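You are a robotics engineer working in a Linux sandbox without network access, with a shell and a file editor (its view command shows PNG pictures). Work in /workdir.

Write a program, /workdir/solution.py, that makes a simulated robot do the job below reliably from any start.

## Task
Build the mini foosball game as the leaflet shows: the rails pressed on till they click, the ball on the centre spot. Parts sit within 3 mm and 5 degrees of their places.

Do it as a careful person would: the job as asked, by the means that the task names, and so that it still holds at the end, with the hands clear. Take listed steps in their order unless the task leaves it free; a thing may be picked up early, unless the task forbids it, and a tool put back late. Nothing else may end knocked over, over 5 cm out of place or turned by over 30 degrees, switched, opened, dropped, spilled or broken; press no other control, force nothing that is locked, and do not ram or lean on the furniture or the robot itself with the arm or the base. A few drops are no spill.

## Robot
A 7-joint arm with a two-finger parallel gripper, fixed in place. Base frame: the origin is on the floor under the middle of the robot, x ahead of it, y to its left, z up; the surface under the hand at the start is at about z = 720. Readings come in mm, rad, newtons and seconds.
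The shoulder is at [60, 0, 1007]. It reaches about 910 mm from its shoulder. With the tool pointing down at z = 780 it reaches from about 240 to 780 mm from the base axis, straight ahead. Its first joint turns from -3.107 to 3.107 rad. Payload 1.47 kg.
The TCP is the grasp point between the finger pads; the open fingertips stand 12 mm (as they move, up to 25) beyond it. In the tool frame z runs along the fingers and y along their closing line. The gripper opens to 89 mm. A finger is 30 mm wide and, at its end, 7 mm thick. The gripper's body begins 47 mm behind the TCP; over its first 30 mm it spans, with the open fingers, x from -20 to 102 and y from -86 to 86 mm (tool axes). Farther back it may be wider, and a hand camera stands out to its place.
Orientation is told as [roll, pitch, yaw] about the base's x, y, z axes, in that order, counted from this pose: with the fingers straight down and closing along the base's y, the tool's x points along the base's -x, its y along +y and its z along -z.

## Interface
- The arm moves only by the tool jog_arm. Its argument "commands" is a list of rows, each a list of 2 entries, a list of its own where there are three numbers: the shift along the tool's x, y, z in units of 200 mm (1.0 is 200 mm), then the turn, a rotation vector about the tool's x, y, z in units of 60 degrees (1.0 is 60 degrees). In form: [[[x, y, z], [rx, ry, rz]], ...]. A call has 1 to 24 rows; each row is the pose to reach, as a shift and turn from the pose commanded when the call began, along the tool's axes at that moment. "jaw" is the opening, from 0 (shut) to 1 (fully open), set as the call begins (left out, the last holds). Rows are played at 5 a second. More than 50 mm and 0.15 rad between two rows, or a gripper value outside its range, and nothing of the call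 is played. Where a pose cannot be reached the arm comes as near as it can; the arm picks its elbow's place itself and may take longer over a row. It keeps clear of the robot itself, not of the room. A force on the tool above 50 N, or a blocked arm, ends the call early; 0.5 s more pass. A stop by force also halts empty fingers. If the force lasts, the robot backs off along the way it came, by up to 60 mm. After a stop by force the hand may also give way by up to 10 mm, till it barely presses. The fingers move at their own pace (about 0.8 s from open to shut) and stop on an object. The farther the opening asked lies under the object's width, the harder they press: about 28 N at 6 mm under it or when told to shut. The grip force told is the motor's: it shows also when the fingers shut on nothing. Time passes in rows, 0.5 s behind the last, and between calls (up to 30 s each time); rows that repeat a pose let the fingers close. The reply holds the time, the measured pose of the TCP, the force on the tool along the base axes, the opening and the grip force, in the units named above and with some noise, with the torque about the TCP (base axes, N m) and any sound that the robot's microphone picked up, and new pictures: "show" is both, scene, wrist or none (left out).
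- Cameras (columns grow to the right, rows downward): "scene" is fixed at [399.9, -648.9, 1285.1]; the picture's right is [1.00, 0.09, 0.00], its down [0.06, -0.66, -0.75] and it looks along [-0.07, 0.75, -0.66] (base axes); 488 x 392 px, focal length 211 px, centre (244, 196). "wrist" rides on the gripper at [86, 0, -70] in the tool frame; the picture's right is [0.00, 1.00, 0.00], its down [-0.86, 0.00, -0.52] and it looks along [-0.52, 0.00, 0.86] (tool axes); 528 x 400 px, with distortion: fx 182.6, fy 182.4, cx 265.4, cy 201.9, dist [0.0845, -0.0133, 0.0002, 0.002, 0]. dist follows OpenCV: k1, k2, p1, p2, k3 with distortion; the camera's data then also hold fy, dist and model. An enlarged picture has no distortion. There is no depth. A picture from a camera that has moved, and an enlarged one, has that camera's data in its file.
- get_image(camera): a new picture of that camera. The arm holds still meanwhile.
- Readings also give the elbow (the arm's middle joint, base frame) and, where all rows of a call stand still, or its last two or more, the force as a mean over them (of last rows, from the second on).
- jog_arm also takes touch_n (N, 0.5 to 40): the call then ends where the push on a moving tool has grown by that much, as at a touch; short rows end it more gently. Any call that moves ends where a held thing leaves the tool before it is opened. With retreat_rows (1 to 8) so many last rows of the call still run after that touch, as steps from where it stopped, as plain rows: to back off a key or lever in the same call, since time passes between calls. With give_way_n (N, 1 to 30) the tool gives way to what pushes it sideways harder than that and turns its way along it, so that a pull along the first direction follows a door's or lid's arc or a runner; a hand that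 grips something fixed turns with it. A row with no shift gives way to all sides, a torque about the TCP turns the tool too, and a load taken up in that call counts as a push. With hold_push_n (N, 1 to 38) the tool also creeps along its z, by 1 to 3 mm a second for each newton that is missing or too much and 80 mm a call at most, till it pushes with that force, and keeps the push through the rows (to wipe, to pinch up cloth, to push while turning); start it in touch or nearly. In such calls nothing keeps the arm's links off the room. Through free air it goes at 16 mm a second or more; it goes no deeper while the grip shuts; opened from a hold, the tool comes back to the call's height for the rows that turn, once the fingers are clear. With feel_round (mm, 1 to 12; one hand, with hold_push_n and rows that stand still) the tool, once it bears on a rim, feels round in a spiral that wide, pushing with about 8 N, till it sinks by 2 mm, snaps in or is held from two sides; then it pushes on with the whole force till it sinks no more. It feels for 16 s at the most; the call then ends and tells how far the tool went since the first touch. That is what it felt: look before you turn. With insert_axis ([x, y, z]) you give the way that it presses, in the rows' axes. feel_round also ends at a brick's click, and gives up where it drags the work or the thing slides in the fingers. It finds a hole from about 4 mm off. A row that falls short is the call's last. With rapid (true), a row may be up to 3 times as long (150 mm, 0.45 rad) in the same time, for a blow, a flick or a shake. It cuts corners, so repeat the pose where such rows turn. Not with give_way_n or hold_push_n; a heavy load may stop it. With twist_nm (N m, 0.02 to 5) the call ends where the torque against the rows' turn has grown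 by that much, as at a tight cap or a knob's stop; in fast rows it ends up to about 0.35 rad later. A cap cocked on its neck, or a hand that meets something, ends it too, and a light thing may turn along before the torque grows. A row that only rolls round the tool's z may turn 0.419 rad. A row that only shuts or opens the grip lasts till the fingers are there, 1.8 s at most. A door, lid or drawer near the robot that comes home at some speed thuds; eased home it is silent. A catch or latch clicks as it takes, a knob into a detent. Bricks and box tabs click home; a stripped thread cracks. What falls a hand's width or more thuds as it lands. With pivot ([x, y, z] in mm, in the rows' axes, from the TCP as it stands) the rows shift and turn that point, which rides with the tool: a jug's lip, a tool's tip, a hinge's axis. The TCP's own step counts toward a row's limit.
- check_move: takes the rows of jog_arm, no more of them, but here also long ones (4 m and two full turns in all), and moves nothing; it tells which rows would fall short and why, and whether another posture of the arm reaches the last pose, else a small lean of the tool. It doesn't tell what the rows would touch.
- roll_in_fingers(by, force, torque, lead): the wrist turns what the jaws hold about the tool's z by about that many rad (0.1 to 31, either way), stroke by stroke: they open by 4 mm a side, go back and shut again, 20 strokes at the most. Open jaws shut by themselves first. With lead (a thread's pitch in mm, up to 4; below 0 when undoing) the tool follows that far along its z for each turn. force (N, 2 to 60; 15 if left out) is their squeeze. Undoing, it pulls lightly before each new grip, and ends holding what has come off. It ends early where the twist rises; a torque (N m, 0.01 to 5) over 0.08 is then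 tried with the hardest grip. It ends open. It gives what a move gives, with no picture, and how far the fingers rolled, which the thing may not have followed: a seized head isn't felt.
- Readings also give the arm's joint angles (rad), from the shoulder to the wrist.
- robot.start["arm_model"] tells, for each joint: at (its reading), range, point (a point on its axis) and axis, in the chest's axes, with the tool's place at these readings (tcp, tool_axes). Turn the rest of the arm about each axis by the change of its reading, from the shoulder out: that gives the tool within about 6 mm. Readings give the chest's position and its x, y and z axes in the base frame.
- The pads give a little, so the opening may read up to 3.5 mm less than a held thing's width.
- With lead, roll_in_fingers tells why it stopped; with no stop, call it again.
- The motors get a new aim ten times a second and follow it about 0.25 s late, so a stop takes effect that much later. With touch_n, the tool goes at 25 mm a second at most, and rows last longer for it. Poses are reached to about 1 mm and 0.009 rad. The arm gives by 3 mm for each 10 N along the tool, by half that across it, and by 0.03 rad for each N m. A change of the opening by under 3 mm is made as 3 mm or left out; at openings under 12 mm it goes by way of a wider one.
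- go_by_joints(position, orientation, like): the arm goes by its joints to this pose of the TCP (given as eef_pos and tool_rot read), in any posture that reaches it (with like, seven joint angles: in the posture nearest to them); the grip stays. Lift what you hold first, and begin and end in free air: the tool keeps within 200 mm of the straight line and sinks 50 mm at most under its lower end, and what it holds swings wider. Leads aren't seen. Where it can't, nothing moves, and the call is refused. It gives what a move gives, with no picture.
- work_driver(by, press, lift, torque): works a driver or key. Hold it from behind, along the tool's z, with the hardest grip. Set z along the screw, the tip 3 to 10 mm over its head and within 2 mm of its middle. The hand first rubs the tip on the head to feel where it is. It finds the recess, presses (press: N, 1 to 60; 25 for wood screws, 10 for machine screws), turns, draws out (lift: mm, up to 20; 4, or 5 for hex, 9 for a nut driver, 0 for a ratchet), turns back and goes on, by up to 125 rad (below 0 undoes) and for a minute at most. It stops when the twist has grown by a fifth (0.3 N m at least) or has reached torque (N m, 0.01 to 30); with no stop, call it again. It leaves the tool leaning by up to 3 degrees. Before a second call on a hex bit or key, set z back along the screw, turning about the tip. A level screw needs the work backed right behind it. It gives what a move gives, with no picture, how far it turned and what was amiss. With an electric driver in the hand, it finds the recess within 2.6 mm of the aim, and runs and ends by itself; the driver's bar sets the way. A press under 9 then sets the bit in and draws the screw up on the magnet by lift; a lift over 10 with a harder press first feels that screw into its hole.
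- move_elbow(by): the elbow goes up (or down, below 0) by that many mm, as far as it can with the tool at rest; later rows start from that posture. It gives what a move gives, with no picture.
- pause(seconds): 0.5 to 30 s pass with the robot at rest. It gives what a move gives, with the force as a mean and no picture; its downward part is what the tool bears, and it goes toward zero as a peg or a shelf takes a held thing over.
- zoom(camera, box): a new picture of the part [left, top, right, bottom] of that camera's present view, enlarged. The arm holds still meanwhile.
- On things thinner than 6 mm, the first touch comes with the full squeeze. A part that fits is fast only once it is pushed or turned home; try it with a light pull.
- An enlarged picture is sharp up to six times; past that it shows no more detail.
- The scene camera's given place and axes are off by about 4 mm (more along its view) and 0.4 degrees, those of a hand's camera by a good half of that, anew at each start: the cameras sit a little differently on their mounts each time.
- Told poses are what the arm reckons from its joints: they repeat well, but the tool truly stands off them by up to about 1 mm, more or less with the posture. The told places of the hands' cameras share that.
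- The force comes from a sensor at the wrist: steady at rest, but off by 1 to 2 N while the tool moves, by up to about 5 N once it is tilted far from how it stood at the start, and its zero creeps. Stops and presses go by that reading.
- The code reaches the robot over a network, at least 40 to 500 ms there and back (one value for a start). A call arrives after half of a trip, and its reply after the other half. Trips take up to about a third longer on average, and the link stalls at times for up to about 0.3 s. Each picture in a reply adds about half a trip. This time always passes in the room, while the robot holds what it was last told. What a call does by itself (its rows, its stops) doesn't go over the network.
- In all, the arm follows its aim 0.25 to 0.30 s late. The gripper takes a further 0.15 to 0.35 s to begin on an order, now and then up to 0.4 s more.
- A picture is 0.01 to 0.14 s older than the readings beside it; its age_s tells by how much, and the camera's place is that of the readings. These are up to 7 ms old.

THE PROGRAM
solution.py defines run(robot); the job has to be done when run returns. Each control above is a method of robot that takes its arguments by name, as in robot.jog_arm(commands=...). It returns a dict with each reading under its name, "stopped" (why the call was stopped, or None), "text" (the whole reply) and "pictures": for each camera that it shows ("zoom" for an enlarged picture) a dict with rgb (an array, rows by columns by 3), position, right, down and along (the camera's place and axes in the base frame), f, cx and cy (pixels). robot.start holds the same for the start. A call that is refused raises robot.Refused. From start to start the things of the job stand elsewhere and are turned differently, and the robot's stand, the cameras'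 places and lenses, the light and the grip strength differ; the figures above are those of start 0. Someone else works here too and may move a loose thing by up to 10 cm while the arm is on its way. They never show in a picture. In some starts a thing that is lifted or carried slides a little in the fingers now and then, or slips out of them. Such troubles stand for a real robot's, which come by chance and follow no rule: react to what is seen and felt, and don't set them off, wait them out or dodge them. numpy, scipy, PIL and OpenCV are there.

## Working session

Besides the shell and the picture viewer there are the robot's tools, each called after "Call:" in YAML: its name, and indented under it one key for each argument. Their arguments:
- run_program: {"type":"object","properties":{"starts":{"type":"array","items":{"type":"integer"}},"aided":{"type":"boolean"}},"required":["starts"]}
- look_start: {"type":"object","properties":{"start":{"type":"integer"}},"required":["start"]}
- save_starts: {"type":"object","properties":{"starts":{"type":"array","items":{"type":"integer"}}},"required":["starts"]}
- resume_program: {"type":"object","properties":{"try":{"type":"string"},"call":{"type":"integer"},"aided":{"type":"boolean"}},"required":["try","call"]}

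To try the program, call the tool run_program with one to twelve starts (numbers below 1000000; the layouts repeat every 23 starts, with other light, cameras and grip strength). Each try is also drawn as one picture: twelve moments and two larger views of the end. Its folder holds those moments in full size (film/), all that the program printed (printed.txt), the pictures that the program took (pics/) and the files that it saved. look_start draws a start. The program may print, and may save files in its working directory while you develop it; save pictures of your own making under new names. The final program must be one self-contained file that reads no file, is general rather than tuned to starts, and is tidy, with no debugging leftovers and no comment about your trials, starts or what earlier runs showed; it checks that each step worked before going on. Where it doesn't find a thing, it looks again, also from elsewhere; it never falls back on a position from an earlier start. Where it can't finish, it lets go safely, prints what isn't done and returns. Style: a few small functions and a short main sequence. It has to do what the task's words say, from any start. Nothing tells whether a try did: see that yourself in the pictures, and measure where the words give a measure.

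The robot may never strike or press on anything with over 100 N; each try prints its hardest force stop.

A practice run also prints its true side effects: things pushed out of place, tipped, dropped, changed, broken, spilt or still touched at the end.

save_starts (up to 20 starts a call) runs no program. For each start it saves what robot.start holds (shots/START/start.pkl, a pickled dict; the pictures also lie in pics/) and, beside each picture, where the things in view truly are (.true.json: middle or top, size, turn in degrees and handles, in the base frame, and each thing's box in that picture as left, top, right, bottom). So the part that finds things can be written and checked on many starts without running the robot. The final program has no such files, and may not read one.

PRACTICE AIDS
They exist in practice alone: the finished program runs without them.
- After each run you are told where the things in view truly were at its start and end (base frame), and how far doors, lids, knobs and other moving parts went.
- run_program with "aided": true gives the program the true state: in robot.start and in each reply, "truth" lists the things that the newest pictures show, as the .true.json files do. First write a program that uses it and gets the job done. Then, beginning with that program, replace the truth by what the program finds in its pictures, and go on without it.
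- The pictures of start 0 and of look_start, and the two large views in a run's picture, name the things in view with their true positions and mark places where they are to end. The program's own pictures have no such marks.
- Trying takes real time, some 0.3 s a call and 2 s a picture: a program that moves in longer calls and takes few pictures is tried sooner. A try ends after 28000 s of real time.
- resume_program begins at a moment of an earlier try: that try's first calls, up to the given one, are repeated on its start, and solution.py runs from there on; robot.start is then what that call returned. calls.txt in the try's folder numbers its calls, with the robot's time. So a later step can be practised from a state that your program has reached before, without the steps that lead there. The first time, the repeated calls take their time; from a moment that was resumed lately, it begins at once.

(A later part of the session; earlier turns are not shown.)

```bash
cd /workdir && wc -l src/*.py dbg/*.py && cat src/10_head.py src/20_shapes.py
```

```text
   95 src/10_head.py
  175 src/20_shapes.py
  110 src/30_arm.py
  108 src/40_see.py
   84 src/45_fit.py
   86 src/50_find.py
  100 src/60_world.py
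  133 src/70_hand.py
   31 src/90_run.py
   24 dbg/collect.py
   55 dbg/log.py
   22 dbg/noise.py
    8 dbg/z.py
 1031 total
"""Builds the mini foosball game. Lengths are in mm, poses are 4x4 matrices.

The hand camera is calibrated on the board. Parts are found by their colours in several views,
and measured, on the table and in the fingers, by fitting their edges to enlarged pictures.
"""
from itertools import product

import cv2
import numpy as np
from numpy.linalg import inv, norm
from scipy.optimize import least_squares
from scipy.spatial.transform import Rotation

PI = np.pi
TABLE = 720.0
UP = np.array([0.0, 0.0, 1.0])


class Trouble(Exception):
    """A step did not work."""


# ---------------------------------------------------------------- geometry

def frame(at=(0, 0, 0), turn=(0, 0, 0)):
    pose = np.eye(4)
    pose[:3, :3] = Rotation.from_rotvec(turn).as_matrix()
    pose[:3, 3] = at
    return pose


def turned(yaw, at=(0, 0, 0)):
    return frame(at, (0, 0, yaw))


def raised(pose, by):
    return frame((0, 0, by)) @ pose


def put(pose, points):
    return np.asarray(points, float) @ pose[:3, :3].T + pose[:3, 3]


def twist(start, end):
    """Shift and rotation vector from one pose to another, along the axes of the first."""
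    step = inv(start) @ end
    return np.r_[step[:3, 3], Rotation.from_matrix(step[:3, :3]).as_rotvec()]


def unit(vectors):
    return vectors / (norm(vectors, axis=-1, keepdims=True) + 1e-9)


def heading(vector):
    return np.arctan2(vector[1], vector[0])


def level(pose):
    """The upright axes at a pose."""
    return turned(heading(pose[:3, 0]), pose[:3, 3])


def wrapped(angle):
    return (angle + PI) % (2 * PI) - PI


def spaced(low, high, step):
    """The middles of equal pieces, each at most a step long."""
    count = max(1, int(np.ceil((high - low) / step)))
    return low + (np.arange(count) + 0.5) * (high - low) / count


def lattice(*axes):
    return np.stack(np.meshgrid(*axes, indexing="ij"), -1).reshape(-1, len(axes))


def box(x, y, z):
    """A box as its two corners. A single number stands for that much to both sides."""
    return np.array([sorted(side) if np.ndim(side) else (-side, side) for side in (x, y, z)], float).T


def distance(points, boxes):
    """From each point to the nearest box; negative inside."""
    beyond = np.maximum(boxes[:, 0] - points[:, None], points[:, None] - boxes[:, 1])
    return (norm(np.maximum(beyond, 0), axis=2) + np.minimum(beyond.max(2), 0)).min(1)


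def hidden(eye, points, boxes, grow):
    """Which points lie behind a box, seen from the eye."""
    rays = (points - eye + 1e-9)[:, None]
    one, other = (boxes[:, 0] - grow - eye) / rays, (boxes[:, 1] + grow - eye) / rays
    enter, leave = np.minimum(one, other).max(2), np.maximum(one, other).min(2)
    return ((enter < leave) & (enter < 1) & (leave > 0)).any(1)


# ---------------------------------------------------------------- the parts

def segment(start, end):
    """Rows of (point, direction) along a line."""
    start, end = np.array(start, float), np.array(end, float)
    length = norm(end - start)
    shares = spaced(0, 1, 0.4 / length ** 0.45)[:, None]
    return np.c_[start + shares * (end - start), np.tile((end - start) / length, (len(shares), 1))]


def circle(centre, radius, axis, count=24):
    one = unit(np.cross(axis, (0.3, 0.5, 0.1)))
    angles = spaced(0, 2 * PI, 2 * PI / count)[:, None]
    spokes = np.cos(angles) * one + np.sin(angles) * np.cross(axis, one)
    return np.c_[centre + radius * spokes, np.cross(axis, spokes)]


def creases(boxes):
    """The edges of a union of boxes, without the seams between flush faces."""
    found = []
    for solid, axis, (i, j) in product(boxes, range(3), product((0, 1), repeat=2)):
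        across = np.roll(np.eye(3), -axis, 0)[1:]
        corner = solid[i] * across[0] + solid[j] * across[1]
        rows = segment(*(corner + np.eye(3)[axis] * solid[end] for end in (0, 1)))
        filled = sum(distance(rows[:, :3] + 0.2 * np.dot(signs, across), boxes) < 0
                     for signs in product((-1, 1), repeat=2))
        found.append(rows[filled % 2 == 1])
    return np.vstack(found)


class Shape:
    """A kind of part. Its x runs along it, its z is up in the game, and the jaws close along its y.

    solids: (colour, box) pairs; rounds: (colour, from x, to x, radius); edges: those of the solids
    if none are given;
    turns: in how many turns it is the same; alike: further turns in which its colours look the same;
    rests: the ways it may lie, as (height over the table, roll, pitch); width: between the jaws;
    holds: where the fingertips may take it, as (x, z); entry: how high over its place it meets its guides.
    """

    def __init__(self, name, solids=(), rounds=(), edges=None, turns=1, alike=(), rests=((0, 0, 0),),
                 width=6, holds=(), entry=68, seen_end=False):
        self.flips = (PI,) if seen_end else (0, PI)
        self.name, self.rounds, self.width, self.holds, self.entry = name, rounds, width, holds, entry
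        self.rests = [frame((0, 0, TABLE + height), (roll, pitch, 0)) for height, roll, pitch in rests]
        self.alike = [turned(angle) for angle in (0, *alike)]
        self.twins = [turned(2 * PI * k / turns) for k in range(turns)]
        cores = [(colour, box((a, b), 0.8 * r, 0.8 * r)) for colour, a, b, r in rounds]
        self.solids = [*solids, *cores]
        self.boxes = np.array([solid for _, solid in self.solids])
        rims = [circle((x, 0, 0), r, (1, 0, 0), 16) for _, *ends, r in rounds for x in ends]
        self.edges = np.vstack([creases(self.boxes[:len(solids)]) if edges is None else edges, *rims])
        self.size = norm(self.edges[:, :3], axis=1).max()
        self.corners = lattice(*np.c_[self.boxes[:, 0].min(0), self.boxes[:, 1].max(0)])
        self.filling = np.vstack([lattice(*(spaced(*side, 9) for side in solid.T)) for solid in self.boxes])

    def probes(self, rest):
        """Groups of (colour, sign, points) for a way to lie: just inside and just beside each colour."""
        random, probes = np.random.default_rng(0), []
        ways = np.tile([(1, 0, 0), (-1, 0, 0), (0, 1, 0), (0, -1, 0)], (10, 1)) @ rest[:3, :3]
        for colour in sorted({colour for colour, _ in self.solids if colour}):
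            own = np.array([solid for name, solid in self.solids if name == colour])
            sizes = np.prod(own[:, 1] - own[:, 0], axis=1)
            pairs = []
            for way, (low, high) in zip(ways, own[random.choice(len(own), len(ways), p=sizes / sizes.sum())]):
                ray = low + random.uniform(0.25, 0.75, 3) * (high - low) + np.arange(-3, 400)[:, None] * way
                gaps = distance(ray, own)
                out = np.argmax(gaps > 7)
                pairs.append((ray[np.flatnonzero(gaps[:out] < 0)[-1] - 3], ray[out]))
            probes += [(colour, sign, np.array(points)) for sign, points in zip((1, -1), zip(*pairs))]
        return probes

    def play(self, shift):
        """The spread of a pose on the table; a rod may also lie aslant, and roll."""
        turn = min(0.25, 1.5 * shift / np.ptp(self.edges[:, 0]))
        return (shift, shift, shift, 0.1, 1.5 * turn, turn) if self.rounds else (shift, shift, 0, 0, 0, turn)

    def outline(self, eye):
        rows = [self.edges]
        for (_, start, end, radius), side in product(self.rounds, (-1, 1)):
            aside = side * radius * unit(np.cross((1, 0, 0), eye))
            rows.append(segment(aside + (start, 0, 0), aside + (end, 0, 0)))
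        rows = np.vstack(rows)
        return rows[~hidden(eye, rows[:, :3], self.boxes, -0.1)]


class Ball(Shape):
    def outline(self, eye):
        return circle((0, 0, 0), 10, unit(eye), 48)


def make_board():
    lines = [((-130, y), (130, y)) for y in (-80.7, 80.7)] + [((x, -78), (x, 78)) for x in (-132, 132)]
    for side in (-1, 1):
        lines += [((0, side * 26), (0, side * 78)), ((side * 105.1, -30), (side * 105.1, 30))]
        lines += [((side * 107, y), (side * 130, y)) for y in (-32.5, 32.5)]
    marks = [circle((0, 0, 0.6), radius, UP, 36) for radius in (21.4, 23.6, 6.3)]
    for (start, end), side in product(lines, (-1.1, 1.1)):
        aside = side * unit(np.cross(UP, (*np.subtract(end, start), 0))) + 0.6 * UP
        marks.append(segment(aside + (*start, 0), aside + (*end, 0)))
    solids = [(None, box(172, 105, (-24, -16))), ("green", box(134.7, 105, (-16, 0)))]
    for side in (-1, 1):
        solids += [("green", box((side * 159.3, side * 172), 105, (-16, 0))),
                   ("green", box((side * 134.7, side * 159.3), 74.7, (-16, 0)))]
        solids += [("green", box((side * 134.7, side * 159.3), (y * 99.3, y * 105), (-16, 0))) for y in (-1, 1)]
    edges = np.vstack([creases(np.array([solid for _, solid in solids])), *marks])
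    solids += [(colour, box((side * 107, side * 130), 31, (-1, 0))) for side, colour in ((-1, "red"), (1, "blue"))]
    return Shape("board", solids, edges=edges, rests=[(24, 0, 0)])


def make_post():
    solids = [box(12, 12, (0, 16)), box(6, 6, (16, 84))]
    for x, y in product((-1, 1), repeat=2):
        solids += [box((x * gap, x * 12), (y * gap, y * 12), z) for gap, z in ((3.3, (16, 80)), (5.3, (80, 84)))]
    edges = creases(np.array(solids))
    return Shape("corner post", [("black", solid) for solid in solids], edges=edges[abs(edges[:, 2] - 81.9) > 2],
                 turns=4, alike=(PI / 8, PI / 4, -PI / 8),
                 width=24, holds=[(0, 52)], entry=16)


def make_side_wall():
    solids = [box(140.5, 3, (0, 40))]
    for gap, z in ((3.5, (40, 56)), (6, (56, 60))):
        ends = [-140.5, *(x + side * gap for x in NOTCHES for side in (-1, 1)), 140.5]
        solids += [box(x, 3, z) for x in zip(ends[::2], ends[1::2])]
    notch = ((-6, 60), (-3.5, 56), (-3.5, 40), (3.5, 40), (3.5, 56), (6, 60))
    rim = [(-140.5, 0), (-140.5, 60), *((at + x, z) for at in NOTCHES for x, z in notch), (140.5, 60), (140.5, 0)]
    edges = [segment((x, -3, z), (x, 3, z)) for x, z in rim]
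    edges += [segment((x, y, z), (u, y, w)) for (x, z), (u, w) in zip(rim, rim[1:] + rim[:1]) for y in (-3, 3)]
    return Shape("side wall", [("wood", solid) for solid in solids], edges=np.vstack(edges), turns=2, rests=[(4, 0, 0)],
                 holds=[(10, 34), (80, 34), (-60, 34)], seen_end=True)


def make_goal_wall(colour):
    solids = [box(80.5, 3, (30, 60)), box((-80.5, -30.5), 3, (0, 30)), box((30.5, 80.5), 3, (0, 30))]
    net = [box(33.5, (3, 24), (30, 33)), box(33.5, (21, 24), (0, 30))]
    net += [box((side * 30.5, side * 33.5), (3, 21), (0, 30)) for side in (-1, 1)]
    return Shape(f"{colour} goal wall", [(colour, solid) for solid in solids] + [(None, solid) for solid in net],
                 alike=[PI], holds=[(0, 37)])


def make_rod(colour, players):
    solids = [(colour, box((x - half, x + half), y, z)) for x in players
              for half, y, z in ((6.5, 5, (-13, 6)), (5.5, 3.5, (-39, -13)), (3, 3, (6, 14)))]
    rounds = [(None, -114, 115, 3), (colour, 115, 159, 8), (None, -65, -59, 5.8), (None, 59, 65, 5.8)]
    return Shape(f"{colour} {len(players)}-player rod", solids, rounds, width=10, entry=22,
                 holds=[(np.clip(x, -42, 42), -12) for x in sorted(players, key=lambda x: abs(x - 20))],
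                 rests=[(50, 0, 0), (39, 0, 0), *((48, 0, pitch) for pitch in (-0.3, -0.15, 0.15, 0.3))])


def make_rail(name, half):
    solids = [box(half, 7, (8.3, 16)), box(half, (3.3, 7), (0, 8.3)), box(half, (-7, -3.3), (0, 8.3))]
    return Shape(name, [("black", solid) for solid in solids], turns=2, width=14, entry=16,
                 holds=[(max(0, half - 88), 3)], seen_end=True)


NOTCHES = (-105, -35, 35, 105)
BOARD, POST, SIDE_WALL = make_board(), make_post(), make_side_wall()
RED_WALL, BLUE_WALL = make_goal_wall("red"), make_goal_wall("blue")
RED_TWO, RED_THREE = make_rod("red", (-39, 39)), make_rod("red", (-48, 0, 48))
BLUE_TWO, BLUE_THREE = make_rod("blue", (-39, 39)), make_rod("blue", (-48, 0, 48))
LONG_RAIL, SHORT_RAIL = make_rail("long rail", 134), make_rail("short rail", 74)
BALL = Ball("ball", [("yellow", box(6, 6, 6))], rests=[(12, 0, 0)], turns=12, width=20, holds=[(0, -3.5)], entry=8)

STEPS = [(shape, turned(yaw, at)) for shape, yaw, at in [
    *((POST, 0, (x, y, -16)) for x, y in product((-147, 147), (-87, 87))),
    (SIDE_WALL, 0, (0, -87, 0)), (SIDE_WALL, 0, (0, 87, 0)),
    (RED_WALL, PI / 2, (-147, 0, 0)), (BLUE_WALL, -PI / 2, (147, 0, 0)),
    (RED_TWO, -PI / 2, (-105, 0, 43)), (RED_THREE, -PI / 2, (35, 0, 43)),
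    (BLUE_THREE, PI / 2, (-35, 0, 43)), (BLUE_TWO, PI / 2, (105, 0, 43)),
    (LONG_RAIL, 0, (0, -87, 52)), (LONG_RAIL, 0, (0, 87, 52)),
    (SHORT_RAIL, PI / 2, (-147, 0, 52)), (SHORT_RAIL, PI / 2, (147, 0, 52)),
    (BALL, 0, (0, 0, 10.3))]]
```

```bash
cd /workdir && cat src/30_arm.py src/70_hand.py src/90_run.py
```

```text
# ---------------------------------------------------------------- the arm

DOWN = np.diag([-1.0, 1.0, -1.0, 1.0])
FULL_OPENING = 89.0
SPIN_LIMIT = 2.7


def fingertip(opening):
    """How far the fingertips stand beyond the TCP."""
    return np.sqrt(55 ** 2 - (opening / 2 - 9) ** 2) - 30


def hand_boxes(opening):
    """Fingers, links, body and camera, in the tool frame."""
    tip, boxes = fingertip(opening), [box((-22, 31), 50, (-160, -45)), box((30, 104), 17, (-125, -52))]
    for side in (-1, 1):
        for wide, thick, back in ((15.5, 7, (0, 40)), (9, 13, (6, 40)), (15, 19, (36, 52)), (9, 32, (50, 62)),
                                  (9, 49, (60, 78))):
            boxes.append(box(wide, (side * opening / 2, side * (opening / 2 + thick)), tip - np.array(back)))
    return np.array(boxes)


class Arm:
    def __init__(self, robot):
        self.robot = robot
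        self.note(robot.start)
        chest = np.array(robot.start["chest position"])
        self.shoulder = chest + robot.start["arm_model"]["point"][1]

    def note(self, reply):
        self.reply, self.opening = reply, reply["gripper_width"]
        turn = Rotation.from_euler("xyz", reply["tool_rot"]).as_rotvec()
        self.pose = frame(reply["eef_pos"], turn) @ DOWN
        return reply["stopped"]

    def spare_reach(self, pose):
        """How far the arm is from being stretched out, or from folding onto itself."""
        along = pose[:3, 2]
        flange = pose[:3, 3] - 247 * along - self.shoulder
        wrist = flange - 76 * unit(flange - along * (flange @ along))
        return min(649 - norm(wrist), norm(flange[:2]) - 185)

    def polar(self, pose):
        """Bearing, radius and height about the shoulder, the last joint's turn, and the tool's lean."""
        x, y, z = pose[:3, 3] - self.shoulder
        bearing = np.arctan2(y, x)
        lean = unit(np.cross(-UP, pose[:3, 2])) * np.arccos(np.clip(-pose[2, 2], -1, 1))
        spin = wrapped(heading((frame(turn=-lean) @ pose)[:3, 0]) - bearing)
        return np.r_[bearing, np.hypot(x, y), z, spin, put(turned(-bearing), lean)]

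    def from_polar(self, bearing, radius, height, spin, *lean):
        base = turned(bearing, self.shoulder)
        return base @ frame((radius, 0, height), lean or (0, 0, 0)) @ turned(spin + PI) @ DOWN

    def follow(self, poses, **options):
        """Passes through the poses; returns why it stopped early, or None."""
        for first in range(0, len(poses), 24):
            steps = [twist(self.pose, pose) for pose in poses[first:first + 24]]
            rows = [[list(step[:3] / 200), list(step[3:] * 3 / PI)] for step in steps]
            if self.note(self.robot.jog_arm(commands=rows, **options)):
                return self.reply["stopped"]

    def line(self, goal, step=25, **options):
        way = twist(self.pose, goal)
        count = int(max(norm(way[:3]) / step, norm(way[3:]) / 0.1)) + 1
        return self.follow([self.pose @ frame(*(way * k / count).reshape(2, 3)) for k in range(1, count + 1)],
                           **options)

    def settle(self, goal, held):
        """Brings a held part closely to the goal. The joints stick in small steps, so each try backs off first."""
        aside = frame(2.5 * unit(np.cross(UP, goal[:3, 3] - self.shoulder)) + 4 * UP)
        for _ in range(3):
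            if self.follow([aside @ goal] * 2 + [goal] * 2, touch_n=4) or norm(((goal - self.pose) @ held)[:2, 3]) < 0.4:
                return

    def swing(self, goal, **options):
        """Goes round the shoulder, the way that the last joint allows, drawing in while it turns."""
        start, end = self.polar(self.pose), self.polar(goal)
        way = end - start
        way[0] = wrapped(way[0])
        middle = start + way / 2
        draw_in = np.clip(middle[1] - 440, 0, 150) * min(1, abs(way[3]) / 1.2)
        length = np.hypot(way[0] * max(start[1], end[1]), norm(way[1:3])) + 2 * draw_in
        count = int(max(length / 28, (abs(way[0] + way[3]) + norm(way[4:])) / 0.085)) + 3
        shares = np.arange(1, count + 1) / count
        shares -= np.sin(2 * PI * shares) / (6 * PI)
        inward = np.eye(len(way))[1] * draw_in
        return self.follow([self.from_polar(*(start + share * way - inward * np.sin(PI * share)))
                            for share in (*shares, 1)], **options)

    def travel(self, goal, height, **options):
        """Up to the height, across, and down to the goal."""
        if self.pose[2, 3] < height - 5 and self.line(raised(self.pose, height - self.pose[2, 3]), **options):
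            return self.reply["stopped"]
        below = max(0, height - goal[2, 3])
        return self.swing(raised(goal, below), **options) or (self.line(goal) if below else None)

    def straighten(self):
        """Puts the elbow over the line from the shoulder to the hand."""
        bearing, radius, height, spin = self.polar(self.pose)[:4]
        spin = np.clip(spin, -SPIN_LIMIT, SPIN_LIMIT)
        goal = self.from_polar(bearing, np.clip(radius, 350, 550), max(height, 0), spin)
        angles = Rotation.from_matrix((goal @ DOWN)[:3, :3]).as_euler("xyz")
        self.note(self.robot.go_by_joints(position=list(goal[:3, 3]), orientation=list(angles),
                                          like=[bearing, 0, 0, 2, 0, 1.2, -spin]))

    def jaws(self, opening):
        return self.follow([self.pose] * 3, jaw=opening / FULL_OPENING)


# ---------------------------------------------------------------- choosing a grip

def grips(shape):
    """Tool poses in the part's axes, each with how little it is liked."""
    leans = (0, 0.18, -0.18, 0.36, -0.36, 0.54, -0.54)
    for (rank, (x, z)), flip, lean in product(enumerate(shape.holds), shape.flips, leans):
        pad = (x, 0, z + 10 * np.cos(lean) + 15.5 * abs(np.sin(lean)))
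        grip = frame(pad, (0, lean, 0)) @ turned(flip) @ DOWN @ frame((0, 0, 10 - fingertip(shape.width)))
        yield 0.7 * rank + 10 * lean ** 2, grip


def strain(arm, tool, opening, points):
    """How awkward a tool pose is: near the arm's limits, or with the hand near these points."""
    boxes, local = hand_boxes(opening), put(inv(tool), points)
    lowest = min(put(tool, lattice(*solid.T))[:, 2].min() for solid in boxes[:2]) - TABLE
    room = distance(local[norm(local, axis=1) < 190], boxes).min(initial=lowest - 10)
    spare = min(arm.spare_reach(tool), arm.spare_reach(raised(tool, 100)) + 10)
    shortfalls = np.array([(35 - spare) / 12, -spare, (abs(arm.polar(tool)[3]) - 2.4) / 0.2, 5 - room])
    return np.sum(np.maximum(shortfalls, 0) ** 2)


def obstacles(world):
    """Points on all known things, and on the leaflet's stand behind the board."""
    behind = lattice(spaced(-330, 330, 12), [0], spaced(0, 270, 12))
    behind[:, 1] = 120 + 0.45 * behind[:, 2]
    return np.vstack([put(world.bench(), behind), *(put(pose, shape.edges[:, :3]) for shape, pose in world.things())])


def plan(world, shape, sources, goal, skip=0):
    """Chooses the part and the grip; returns its pose, the grip, and the turn it gets at the goal."""
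    points, opening, plans = obstacles(world), shape.width + 12, []
    for dislike, grip in grips(shape):
        placing = [strain(world.arm, goal @ twin @ grip, opening, points) for twin in shape.twins]
        for pose, twin in product(sources, shape.twins):
            cost = dislike + min(placing) + strain(world.arm, pose @ twin @ grip, opening, points)
            plans.append((cost, pose @ twin, grip, shape.twins[np.argmin(placing)]))
    plans.sort(key=lambda entry: entry[0])
    return plans[skip % len(plans)]


# ---------------------------------------------------------------- taking and placing

def pick(world, shape, pose, grip):
    """Looks closely, grips the part and lifts it; returns its pose in the tool frame."""
    arm, camera = world.arm, world.camera
    world.loose = [(kind, other) for kind, other in world.loose if kind is not shape or apart(shape, pose, other) > 1]
    top = put(pose, shape.corners)[:, 2].max()
    for tips, shift in ((CLEAR + 25, 7), (top + 20, 3)):
        tool = pose @ grip
        hover = raised(tool, tips + 25 - tool[2, 3])
        if shift > 3:
            arm.travel(hover, CLEAR + 50, jaw=(shape.width + 12) / FULL_OPENING)
        elif arm.line(hover, touch_n=5):
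            raise Trouble("the hand met something")
        rating, seen = measure(shape, pose, camera.study(shape, pose, 400), shift, world.solids())
        if rating < 0.1:
            raise Trouble("it is not where it was")
        pose = min((seen @ twin for twin in shape.twins), key=lambda other: norm(twist(pose, other)[3:]))
    tool = pose @ grip
    if arm.follow([raised(tool, above) for above in np.linspace(arm.pose[2, 3] - tool[2, 3], 0, 14)], touch_n=5):
        raise Trouble("the fingers met something")
    arm.jaws(max(0, shape.width - 9))
    held = inv(arm.pose) @ pose
    held[1, 3] = 0
    check_grip(arm, shape)
    arm.line(raised(arm.pose, 25), 5)
    arm.line(raised(pose, CLEAR - put(pose, shape.corners)[:, 2].min()) @ inv(held))
    check_grip(arm, shape)
    return inv(grip)


def check_grip(arm, shape):
    if not -4.5 < arm.opening - shape.width < 1.5:
        raise Trouble("it is not in the fingers")


def measure_held(world, shape, held):
    """The part's pose in the tool frame, from close views; it may have slid on the pads."""
    check_grip(world.arm, shape)
    views = world.camera.study(shape, world.arm.pose @ held)
    hand = views[0].hand
    pose, support = fit(shape, hand @ held, views, (7, 0.3, 7, 0.001, 0.08, 0.001), hand @ frame((0, 0, 15)))
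    if support < 0.25:
        raise Trouble("it is not seen in the fingers")
    return inv(hand) @ pose


def place(world, shape, held, spot):
    """Carries the part to its spot on the board and lowers it until it is borne."""
    arm = world.arm

    def tool(above):
        return world.board @ raised(spot, above) @ inv(held)

    arm.swing(tool(CLEAR - put(world.board @ spot, shape.corners)[:, 2].min()))
    for attempt in range(4):
        check_grip(arm, shape)
        arm.line(tool(shape.entry + 20), 20)
        arm.line(tool(shape.entry + 8), 5, touch_n=5)
        world.track_board(world.camera.look(), [(shape.boxes, arm.pose @ held)])
        held = measure_held(world, shape, held)
        arm.settle(tool(shape.entry + 2.5), held)
        if not arm.line(tool(max(0, shape.entry - 8)), 1.5, touch_n=4):
            arm.line(tool(-0.5), 4, touch_n=6)
        elif shape is POST:
            arm.follow([arm.pose] * 2, hold_push_n=8, feel_round=2.5, insert_axis=list(-arm.pose[2, :3]))
        if arm.pose[2, 3] - tool(0)[2, 3] < (9 if shape in (LONG_RAIL, SHORT_RAIL) else 2):
            return
    raise Trouble("it does not go in")


def let_go(world, shape):
    arm = world.arm
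    arm.jaws(shape.width + 10)
    arm.line(raised(arm.pose, 30), 6)
    arm.line(raised(arm.pose, max(0, CLEAR + 40 - arm.pose[2, 3])))


def press(world, shape, spot):
    """Presses a rail down with shut fingers until it clicks."""
    arm = world.arm
    top = world.board @ spot @ frame((0, 0, 16))
    tool = min((top @ turned(flip) @ frame((0, 0, fingertip(0))) @ DOWN for flip in (0, PI)),
               key=lambda pose: abs(arm.polar(pose)[3]))
    arm.travel(raised(tool, 30), CLEAR + 35, jaw=0)
    arm.line(raised(tool, 10), 5, touch_n=5)
    for k in range(16):
        arm.follow([raised(arm.pose, -1.5)])
        if abs(arm.reply["force"][2]) > 44 or arm.pose[2, 3] < tool[2, 3] - 5:
            break
    arm.line(raised(tool, 50))


def build(world, shape, spot):
    for attempt in range(4):
        if not any(kind is shape for kind, _ in world.loose):
            world.survey()
        sources = [pose for kind, pose in world.loose if kind is shape]
        if not sources:
            raise Trouble("it was not found")
        cost, pose, grip, twin = plan(world, shape, sources, world.board @ spot)
        try:
            held = pick(world, shape, pose, grip)
            place(world, shape, held, spot @ twin)
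        except Trouble:
            let_go(world, shape)
            world.search_near(shape, world.arm.pose[:3, 3])
            continue
        let_go(world, shape)
        world.built.append((shape, spot))
        if shape in (LONG_RAIL, SHORT_RAIL):
            press(world, shape, spot)
        return
    raise Trouble("gave up")


def run(robot):
    world = World(robot)
    world.arm.straighten()
    world.find_board()
    world.calibrate()
    world.survey()
    for shape, spot in STEPS:
        build(world, shape, spot)
```

```bash
cd /workdir && cat src/40_see.py src/45_fit.py src/50_find.py
```

```text
# ---------------------------------------------------------------- pictures

HUES = {"red": (3, 12, 0.45), "wood": (43, 18, 1.15), "yellow": (55, 10, 0.5), "green": (125, 30, 0.28),
        "blue": (222, 25, 0.35)}


def ramp(values, middle, width):
    return np.clip(0.5 + (values - middle) / width, 0, 1)


def camera_pose(picture):
    axes = np.c_[picture["right"], picture["down"], picture["along"]]
    return frame(picture["position"], Rotation.from_matrix(axes).as_rotvec())


class View:
    """A picture without distortion, its camera's pose, and the hand that stands in the way."""

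    def __init__(self, picture, pose, hand, opening):
        self.rgb = cv2.GaussianBlur(picture["rgb"].astype(np.float32), (0, 0), 0.7)
        self.focal, self.centre = picture["f"], np.array([picture["cx"], picture["cy"]]) - 0.5
        self.pose, self.hand, self.opening = pose, hand, opening
        self.maps = {}

    def colour(self, name):
        """For each pixel: how much it has this colour, and whether the fingers leave it free."""
        if name not in self.maps:
            hue, saturation, value = cv2.split(cv2.cvtColor(self.rgb, cv2.COLOR_RGB2HSV))
            if name == "black":
                share = ramp(-value * (1 + saturation) / max(np.percentile(value, 75), 150), -0.62, 0.25)
                share *= ramp(-value * saturation, -32, 14)
            else:
                middle, width, least = HUES[name]
                strength = saturation + value / 255 if name == "wood" else saturation
                share = ramp(-abs((hue - middle + 180) % 360 - 180), -width, 6) * ramp(strength, least, 0.15)
                share *= ramp(value, 45, 30)
            free = np.ones_like(share)
            for solid in hand_boxes(self.opening)[2:]:
                corners = self.pixels(put(self.hand, lattice(*solid.T))).clip(-5000, 5000)
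                cv2.fillConvexPoly(free, cv2.convexHull(corners.astype(np.int32)), 0)
            free = cv2.erode(free, np.ones((7, 7)), borderValue=0)
            self.maps[name] = np.dstack([share * free, free])
        return self.maps[name]

    def local(self, points):
        return put(inv(self.pose), points)

    def pixels(self, points):
        local = self.local(points)
        return self.centre + self.focal * local[..., :2] / np.maximum(local[..., 2:], 1e-3)

    def sees(self, points, others=()):
        at, eye = self.pixels(points), self.pose[:3, 3]
        seen = ((at > 3) & (at < np.array(self.rgb.shape[1::-1]) - 4)).all(1)
        for boxes, pose in [(hand_boxes(self.opening)[2:], self.hand), *others]:
            seen[seen] = ~hidden(put(inv(pose), eye), put(inv(pose), points[seen]), boxes, 1.0)
        return seen

    def sample(self, image, points):
        at = self.pixels(points).astype(np.float32)
        return cv2.remap(image, at, None, cv2.INTER_LINEAR, borderMode=cv2.BORDER_REPLICATE)


class Camera:
    """The hand camera. Its true pose is the told one times self.error."""

    def __init__(self, arm):
        self.arm, self.error = arm, np.eye(4)
        self.lens = arm.robot.start["pictures"]["wrist"]
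        self.size = np.array(self.lens["rgb"].shape[1::-1], float)
        self.mount = inv(arm.pose) @ camera_pose(self.lens)

    def zoom(self, low, high):
        half = self.size * np.clip(((high - low) / self.size).max() / 2, 0.085, 0.5)
        middle = np.clip((low + high) / 2, half, self.size - half)
        region = [int(value) for value in (*(middle - half), *(middle + half))]
        picture = self.arm.robot.zoom(camera="wrist", box=region)["pictures"]["zoom"]
        told = camera_pose(picture)
        return View(picture, told @ self.error, told @ inv(self.mount), self.arm.opening)

    def look(self):
        """A picture of all that lies ahead of the fingers."""
        return self.zoom(self.size * (0.125, 0), self.size * (0.875, 0.75))

    def study(self, shape, pose, rows=120):
        """Enlarged pictures of a part, strip by strip."""
        local = put(inv(self.arm.pose @ self.mount @ self.error) @ pose, shape.edges[:, :3])
        rays = local[:, :2] / np.maximum(local[:, 2:], 1)
        squared = np.minimum((rays ** 2).sum(1, keepdims=True), 2)
        bend = 1 + self.lens["dist"][0] * squared + self.lens["dist"][1] * squared ** 2
        at = np.clip((self.lens["cx"], self.lens["cy"]) + self.lens["f"] * rays * bend, 0, self.size * (1, 0.82))
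        (left, top), (right, bottom) = at.min(0) - 18, at.max(0) + 18
        cuts = np.linspace(max(top, 0), bottom, int((bottom - max(top, 0)) / max(rows, 0.75 * (right - left))) + 2)
        return [self.zoom(np.array([left, a - 5]), np.array([right, b + 5])) for a, b in zip(cuts, cuts[1:])]

    def scene(self):
        picture = self.arm.robot.get_image(camera="scene")["pictures"]["scene"]
        return View(picture, camera_pose(picture), self.arm.pose, self.arm.opening)

    def stance(self, target, spin, away, lean=0.0):
        """A tool pose that has the target in the middle of the free view, leaning where it is far."""
        offset = (self.mount[0, 3] - 0.3 * away, 0, self.mount[2, 3] + away)
        bearing = heading(target - self.arm.shoulder)
        poses = [turned(bearing, target) @ frame(turn=(0, -lean - more, 0)) @ turned(spin + PI) @ DOWN
                 @ frame(np.negative(offset)) for more in (0, 0.15, -0.15, 0.3, -0.3, 0.45, 0.6, 0.75)]
        return max(poses, key=lambda pose: min(self.arm.spare_reach(pose), 15))


# ---------------------------------------------------------------- measuring by edges

def edges_near(view, shape, pose, reach, others):
    """The outline's points in view, the way across them, and the picture's edges along that way."""
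    eye = view.pose[:3, 3]
    rows = shape.outline(put(inv(pose), eye))
    points, along = put(pose, rows[:, :3]), rows[:, 3:] @ pose[:3, :3].T
    across = np.cross(along, unit(points - eye))
    keep = (norm(across, axis=1) > 0.3) & view.sees(points, others)
    if keep.sum() < 8:
        return None
    points, along, across = points[keep], along[keep], unit(across[keep])
    pixel = np.median(view.local(points)[:, 2]) / view.focal
    count = int(reach / (0.7 * pixel)) + 6
    offsets = np.arange(-count, count + 1) * 0.7 * pixel
    lines = points[:, None] + offsets[:, None] * across[:, None]
    profile = sum(view.sample(view.rgb, lines + k * pixel * along[:, None]) for k in (-1.5, 0, 1.5)) / 3
    slope = norm(np.sqrt(profile[:, 2:] + 20) - np.sqrt(profile[:, :-2] + 20), axis=2)
    before, here, after = slope[:, :-2], slope[:, 1:-1], slope[:, 2:]
    peaks = np.where((here > before) & (here >= after), here, 0)
    where = offsets[2:-2] + 0.35 * pixel * (before - after) / np.minimum(before - 2 * here + after, -1e-6)
    best = np.argsort(-peaks, axis=1)[:, :8]
    strength = np.take_along_axis(peaks, best, 1) ** 2
    return (points, across, np.take_along_axis(where, best, 1), strength / (strength + 0.4),
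            np.full(len(points), pixel))


class Matching:
    """Outline points and the edges near them. A step of the pose moves the points by lever @ step."""

    def __init__(self, lever, where, weights, pixel):
        self.lever, self.where, self.weights, self.pixel = lever, where, weights, pixel

    def match(self, steps, slack):
        """After each step: the edge that suits each point best, and how well."""
        blur = np.maximum(slack * norm(self.lever, axis=1), 0.7 * self.pixel + 0.1)[:, None]
        match = self.weights * np.exp(-0.5 * ((self.where - (steps @ self.lever.T)[..., None]) / blur) ** 2)
        return self.where[np.arange(len(blur)), match.argmax(-1)], match.max(-1)

    def best(self, steps, slack, count=1):
        score = self.match(steps, slack)[1].mean(1) - 0.003 * (steps ** 2).sum(1)
        return steps[np.argsort(-score)[:count]]

    def refine(self, steps, slacks, moved=0):
        for slack in slacks:
            edge, match = self.match(steps, slack)
            trust = self.lever.T * (match / (self.pixel + 0.2) ** 2)[:, None] * min(1, 100 / len(self.pixel))
            pull = trust @ edge[..., None] - np.reshape(moved, (-1, 1))
            steps = np.linalg.solve(trust @ self.lever + np.eye(6), pull)[..., 0]
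        return steps

    def search(self):
        """The step, within the whole spread, that lays most of the outline on edges."""
        some = slice(None, None, len(self.lever) // 250 + 1)
        rough = Matching(self.lever[some], self.where[some], self.weights[some], self.pixel[some])
        steps = rough.best(np.random.default_rng(0).uniform(-1, 1, (1500, 6)), 0.08, 40)
        steps = rough.refine(np.vstack([steps, np.zeros((1, 6))]), (0.1, 0.06, 0.06, 0.03, 0.03, 0, 0))
        step = self.best(steps, 0)
        for axis in np.eye(6)[self.lever.any(0)]:
            step = self.best(np.vstack([step, step + (np.linspace(-1, 1, 61)[:, None] - step) * axis]), 0.02)
        return step


def fit(shape, pose, views, spread, axes=None, others=()):
    """Moves the pose onto the edges in the views; returns it and the share of its outline that is seen.

    spread: how far off the pose may be, along and about the given axes (by default its own).
    """
    axes, spread = (pose if axes is None else axes), np.array(spread, float)
    start, moved = pose, np.zeros(6)
    reach = spread[:3].max() + spread[3:].max() * shape.size
    for share in (1, 0.2, 0.05):
        found = [edges_near(view, shape, pose, reach * share + 0.5, others) for view in views]
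        if not any(found):
            return start, 0.0
        points, across, *edges = map(np.concatenate, zip(*filter(None, found)))
        across = across @ axes[:3, :3]
        matching = Matching(np.c_[across, np.cross(put(inv(axes), points), across)] * spread, *edges)
        step = matching.refine(matching.search() if share == 1 else np.zeros((1, 6)), (0.02, 0, 0, 0), moved)
        moved = moved + step[0]
        pose = axes @ frame(*(moved * spread).reshape(2, 3)) @ inv(axes) @ start
    return pose, matching.match(step, 0)[1].mean()


# ---------------------------------------------------------------- finding by colour

def filled(views, colour, points, others=()):
    """How well the views agree that the colour is at these points (an array of rows by columns)."""
    samples = (view.sample(view.colour(colour), points) * (view.sees(points[0], others)[:, None] if others else 1)
               for view in views)
    shown, seen = np.moveaxis(sum(samples), -1, 0)
    return (shown / (seen + 0.1)) ** 2


def contrast(shape, pose, views, others=()):
    """Near 1 where the part's colours fill its place and stop at its bounds."""
    return 2 * np.mean([sign * filled(views, colour, put(pose, points)[None], others).mean()
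                        for colour, sign, points in shape.probes(inv(level(pose)) @ pose)])


def measure(shape, pose, views, shift, others=()):
    """Fits a part at rest that may be off by the shift; returns how sure that is, and its pose."""
    fits = [fit(shape, pose @ turn, views, shape.play(shift), level(pose), others) for turn in shape.alike]
    pose, support = max(fits, key=lambda result: result[1])
    return support * contrast(shape, pose, views, others), pose


def apart(shape, one, other):
    """How far the part's corners lie from each other in two poses."""
    return min(norm(put(one @ twin, shape.corners) - put(other, shape.corners), axis=1).max()
               for twin in shape.twins)


def overlaps(shape, pose, others):
    """How many of the others, given as (boxes, pose), take up the part's place."""
    points = put(pose, shape.filling)
    return sum(np.mean(distance(put(inv(place), points), boxes) < 2) > 0.15 for boxes, place in others)


class Area:
    """A piece of the table as some views show it, in layers of cells."""

    def __init__(self, views, middle, half, cell=3.0):
        self.views, self.cell, self.layers, self.ranked = views, cell, {}, {}
        self.yaw, self.margin = heading(middle[:3, 0]), int(215 / cell)
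        axes = [np.arange(-count, count + 1) * cell for count in (np.array(half) / cell).astype(int) + self.margin]
        self.cells = put(turned(self.yaw, (*middle[:2, 3], 0)), lattice(*axes, [0])).reshape(len(axes[0]), -1, 3)

    def layer(self, colour, height):
        height = max(TABLE + 1, 5 * round(height / 5))
        if (colour, height) not in self.layers:
            self.layers[colour, height] = filled(self.views, colour, self.cells + height * UP)
        return self.layers[colour, height]

    def window(self, image, offset=(0, 0)):
        row, column = (self.margin + round(value / self.cell) for value in offset[:2])
        return image[row:, column:][:image.shape[0] - 2 * self.margin, :image.shape[1] - 2 * self.margin]

    def guesses(self, shape, rest):
        """Rows of (score, x, y, yaw): for each turn of the part, where its colours suit best."""
        probes = [(sign, self.layer(colour, point[2]), point)
                  for colour, sign, points in shape.probes(rest) for point in put(rest, points)]
        span = 2 * PI / (len(shape.twins) if rest[2, 2] > 0.99 else 1)
        for yaw in spaced(0, span, 2 * self.cell / max(norm(point[:2]) for *_, point in probes)):
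            turn, score = turned(yaw)[:3, :3], np.zeros(self.window(self.cells).shape[:2], np.float32)
            for sign, layer, point in probes:
                cv2.scaleAdd(self.window(layer, turn @ point), 2 * sign / len(probes), score, score)
            peaks = (score > 0.2) & (score == cv2.dilate(score, np.ones((9, 9))))
            yield np.c_[score[peaks], self.window(self.cells)[peaks][:, :2], np.full(peaks.sum(), self.yaw + yaw)]

    def find(self, shape, count=1, taken=(), least=0.12):
        """The poses of up to that many such parts, leaving out places that other parts take."""
        if shape not in self.ranked:
            guesses = [(*row, rest) for rest in shape.rests for rows in self.guesses(shape, rest) for row in rows]
            self.ranked[shape] = sorted(guesses, key=lambda guess: -guess[0])[:1500]
        tried, rated, found = [], [], []
        for score, x, y, yaw, rest in self.ranked[shape]:
            pose = turned(yaw, (x, y, 0)) @ rest
            if len(tried) > 1 + 2 * count:
                break
            if any(apart(shape, pose, other) < 25 for _, other in tried) or overlaps(shape, pose, taken) \
                    or overlaps(shape, pose, tried) > 1:
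                continue
            tried.append((shape.boxes, pose))
            rated.append((*measure(shape, pose, self.views, 2.5 * self.cell, taken), score, 0))
        self.debug = sorted(rated, key=lambda entry: -entry[0])
        for rating, pose, *_ in sorted(rated, key=lambda entry: -entry[0]):
            if rating > least and not overlaps(shape, pose, [(shape.boxes, other) for other in found]):
                found.append(pose)
        return found[:count]
```

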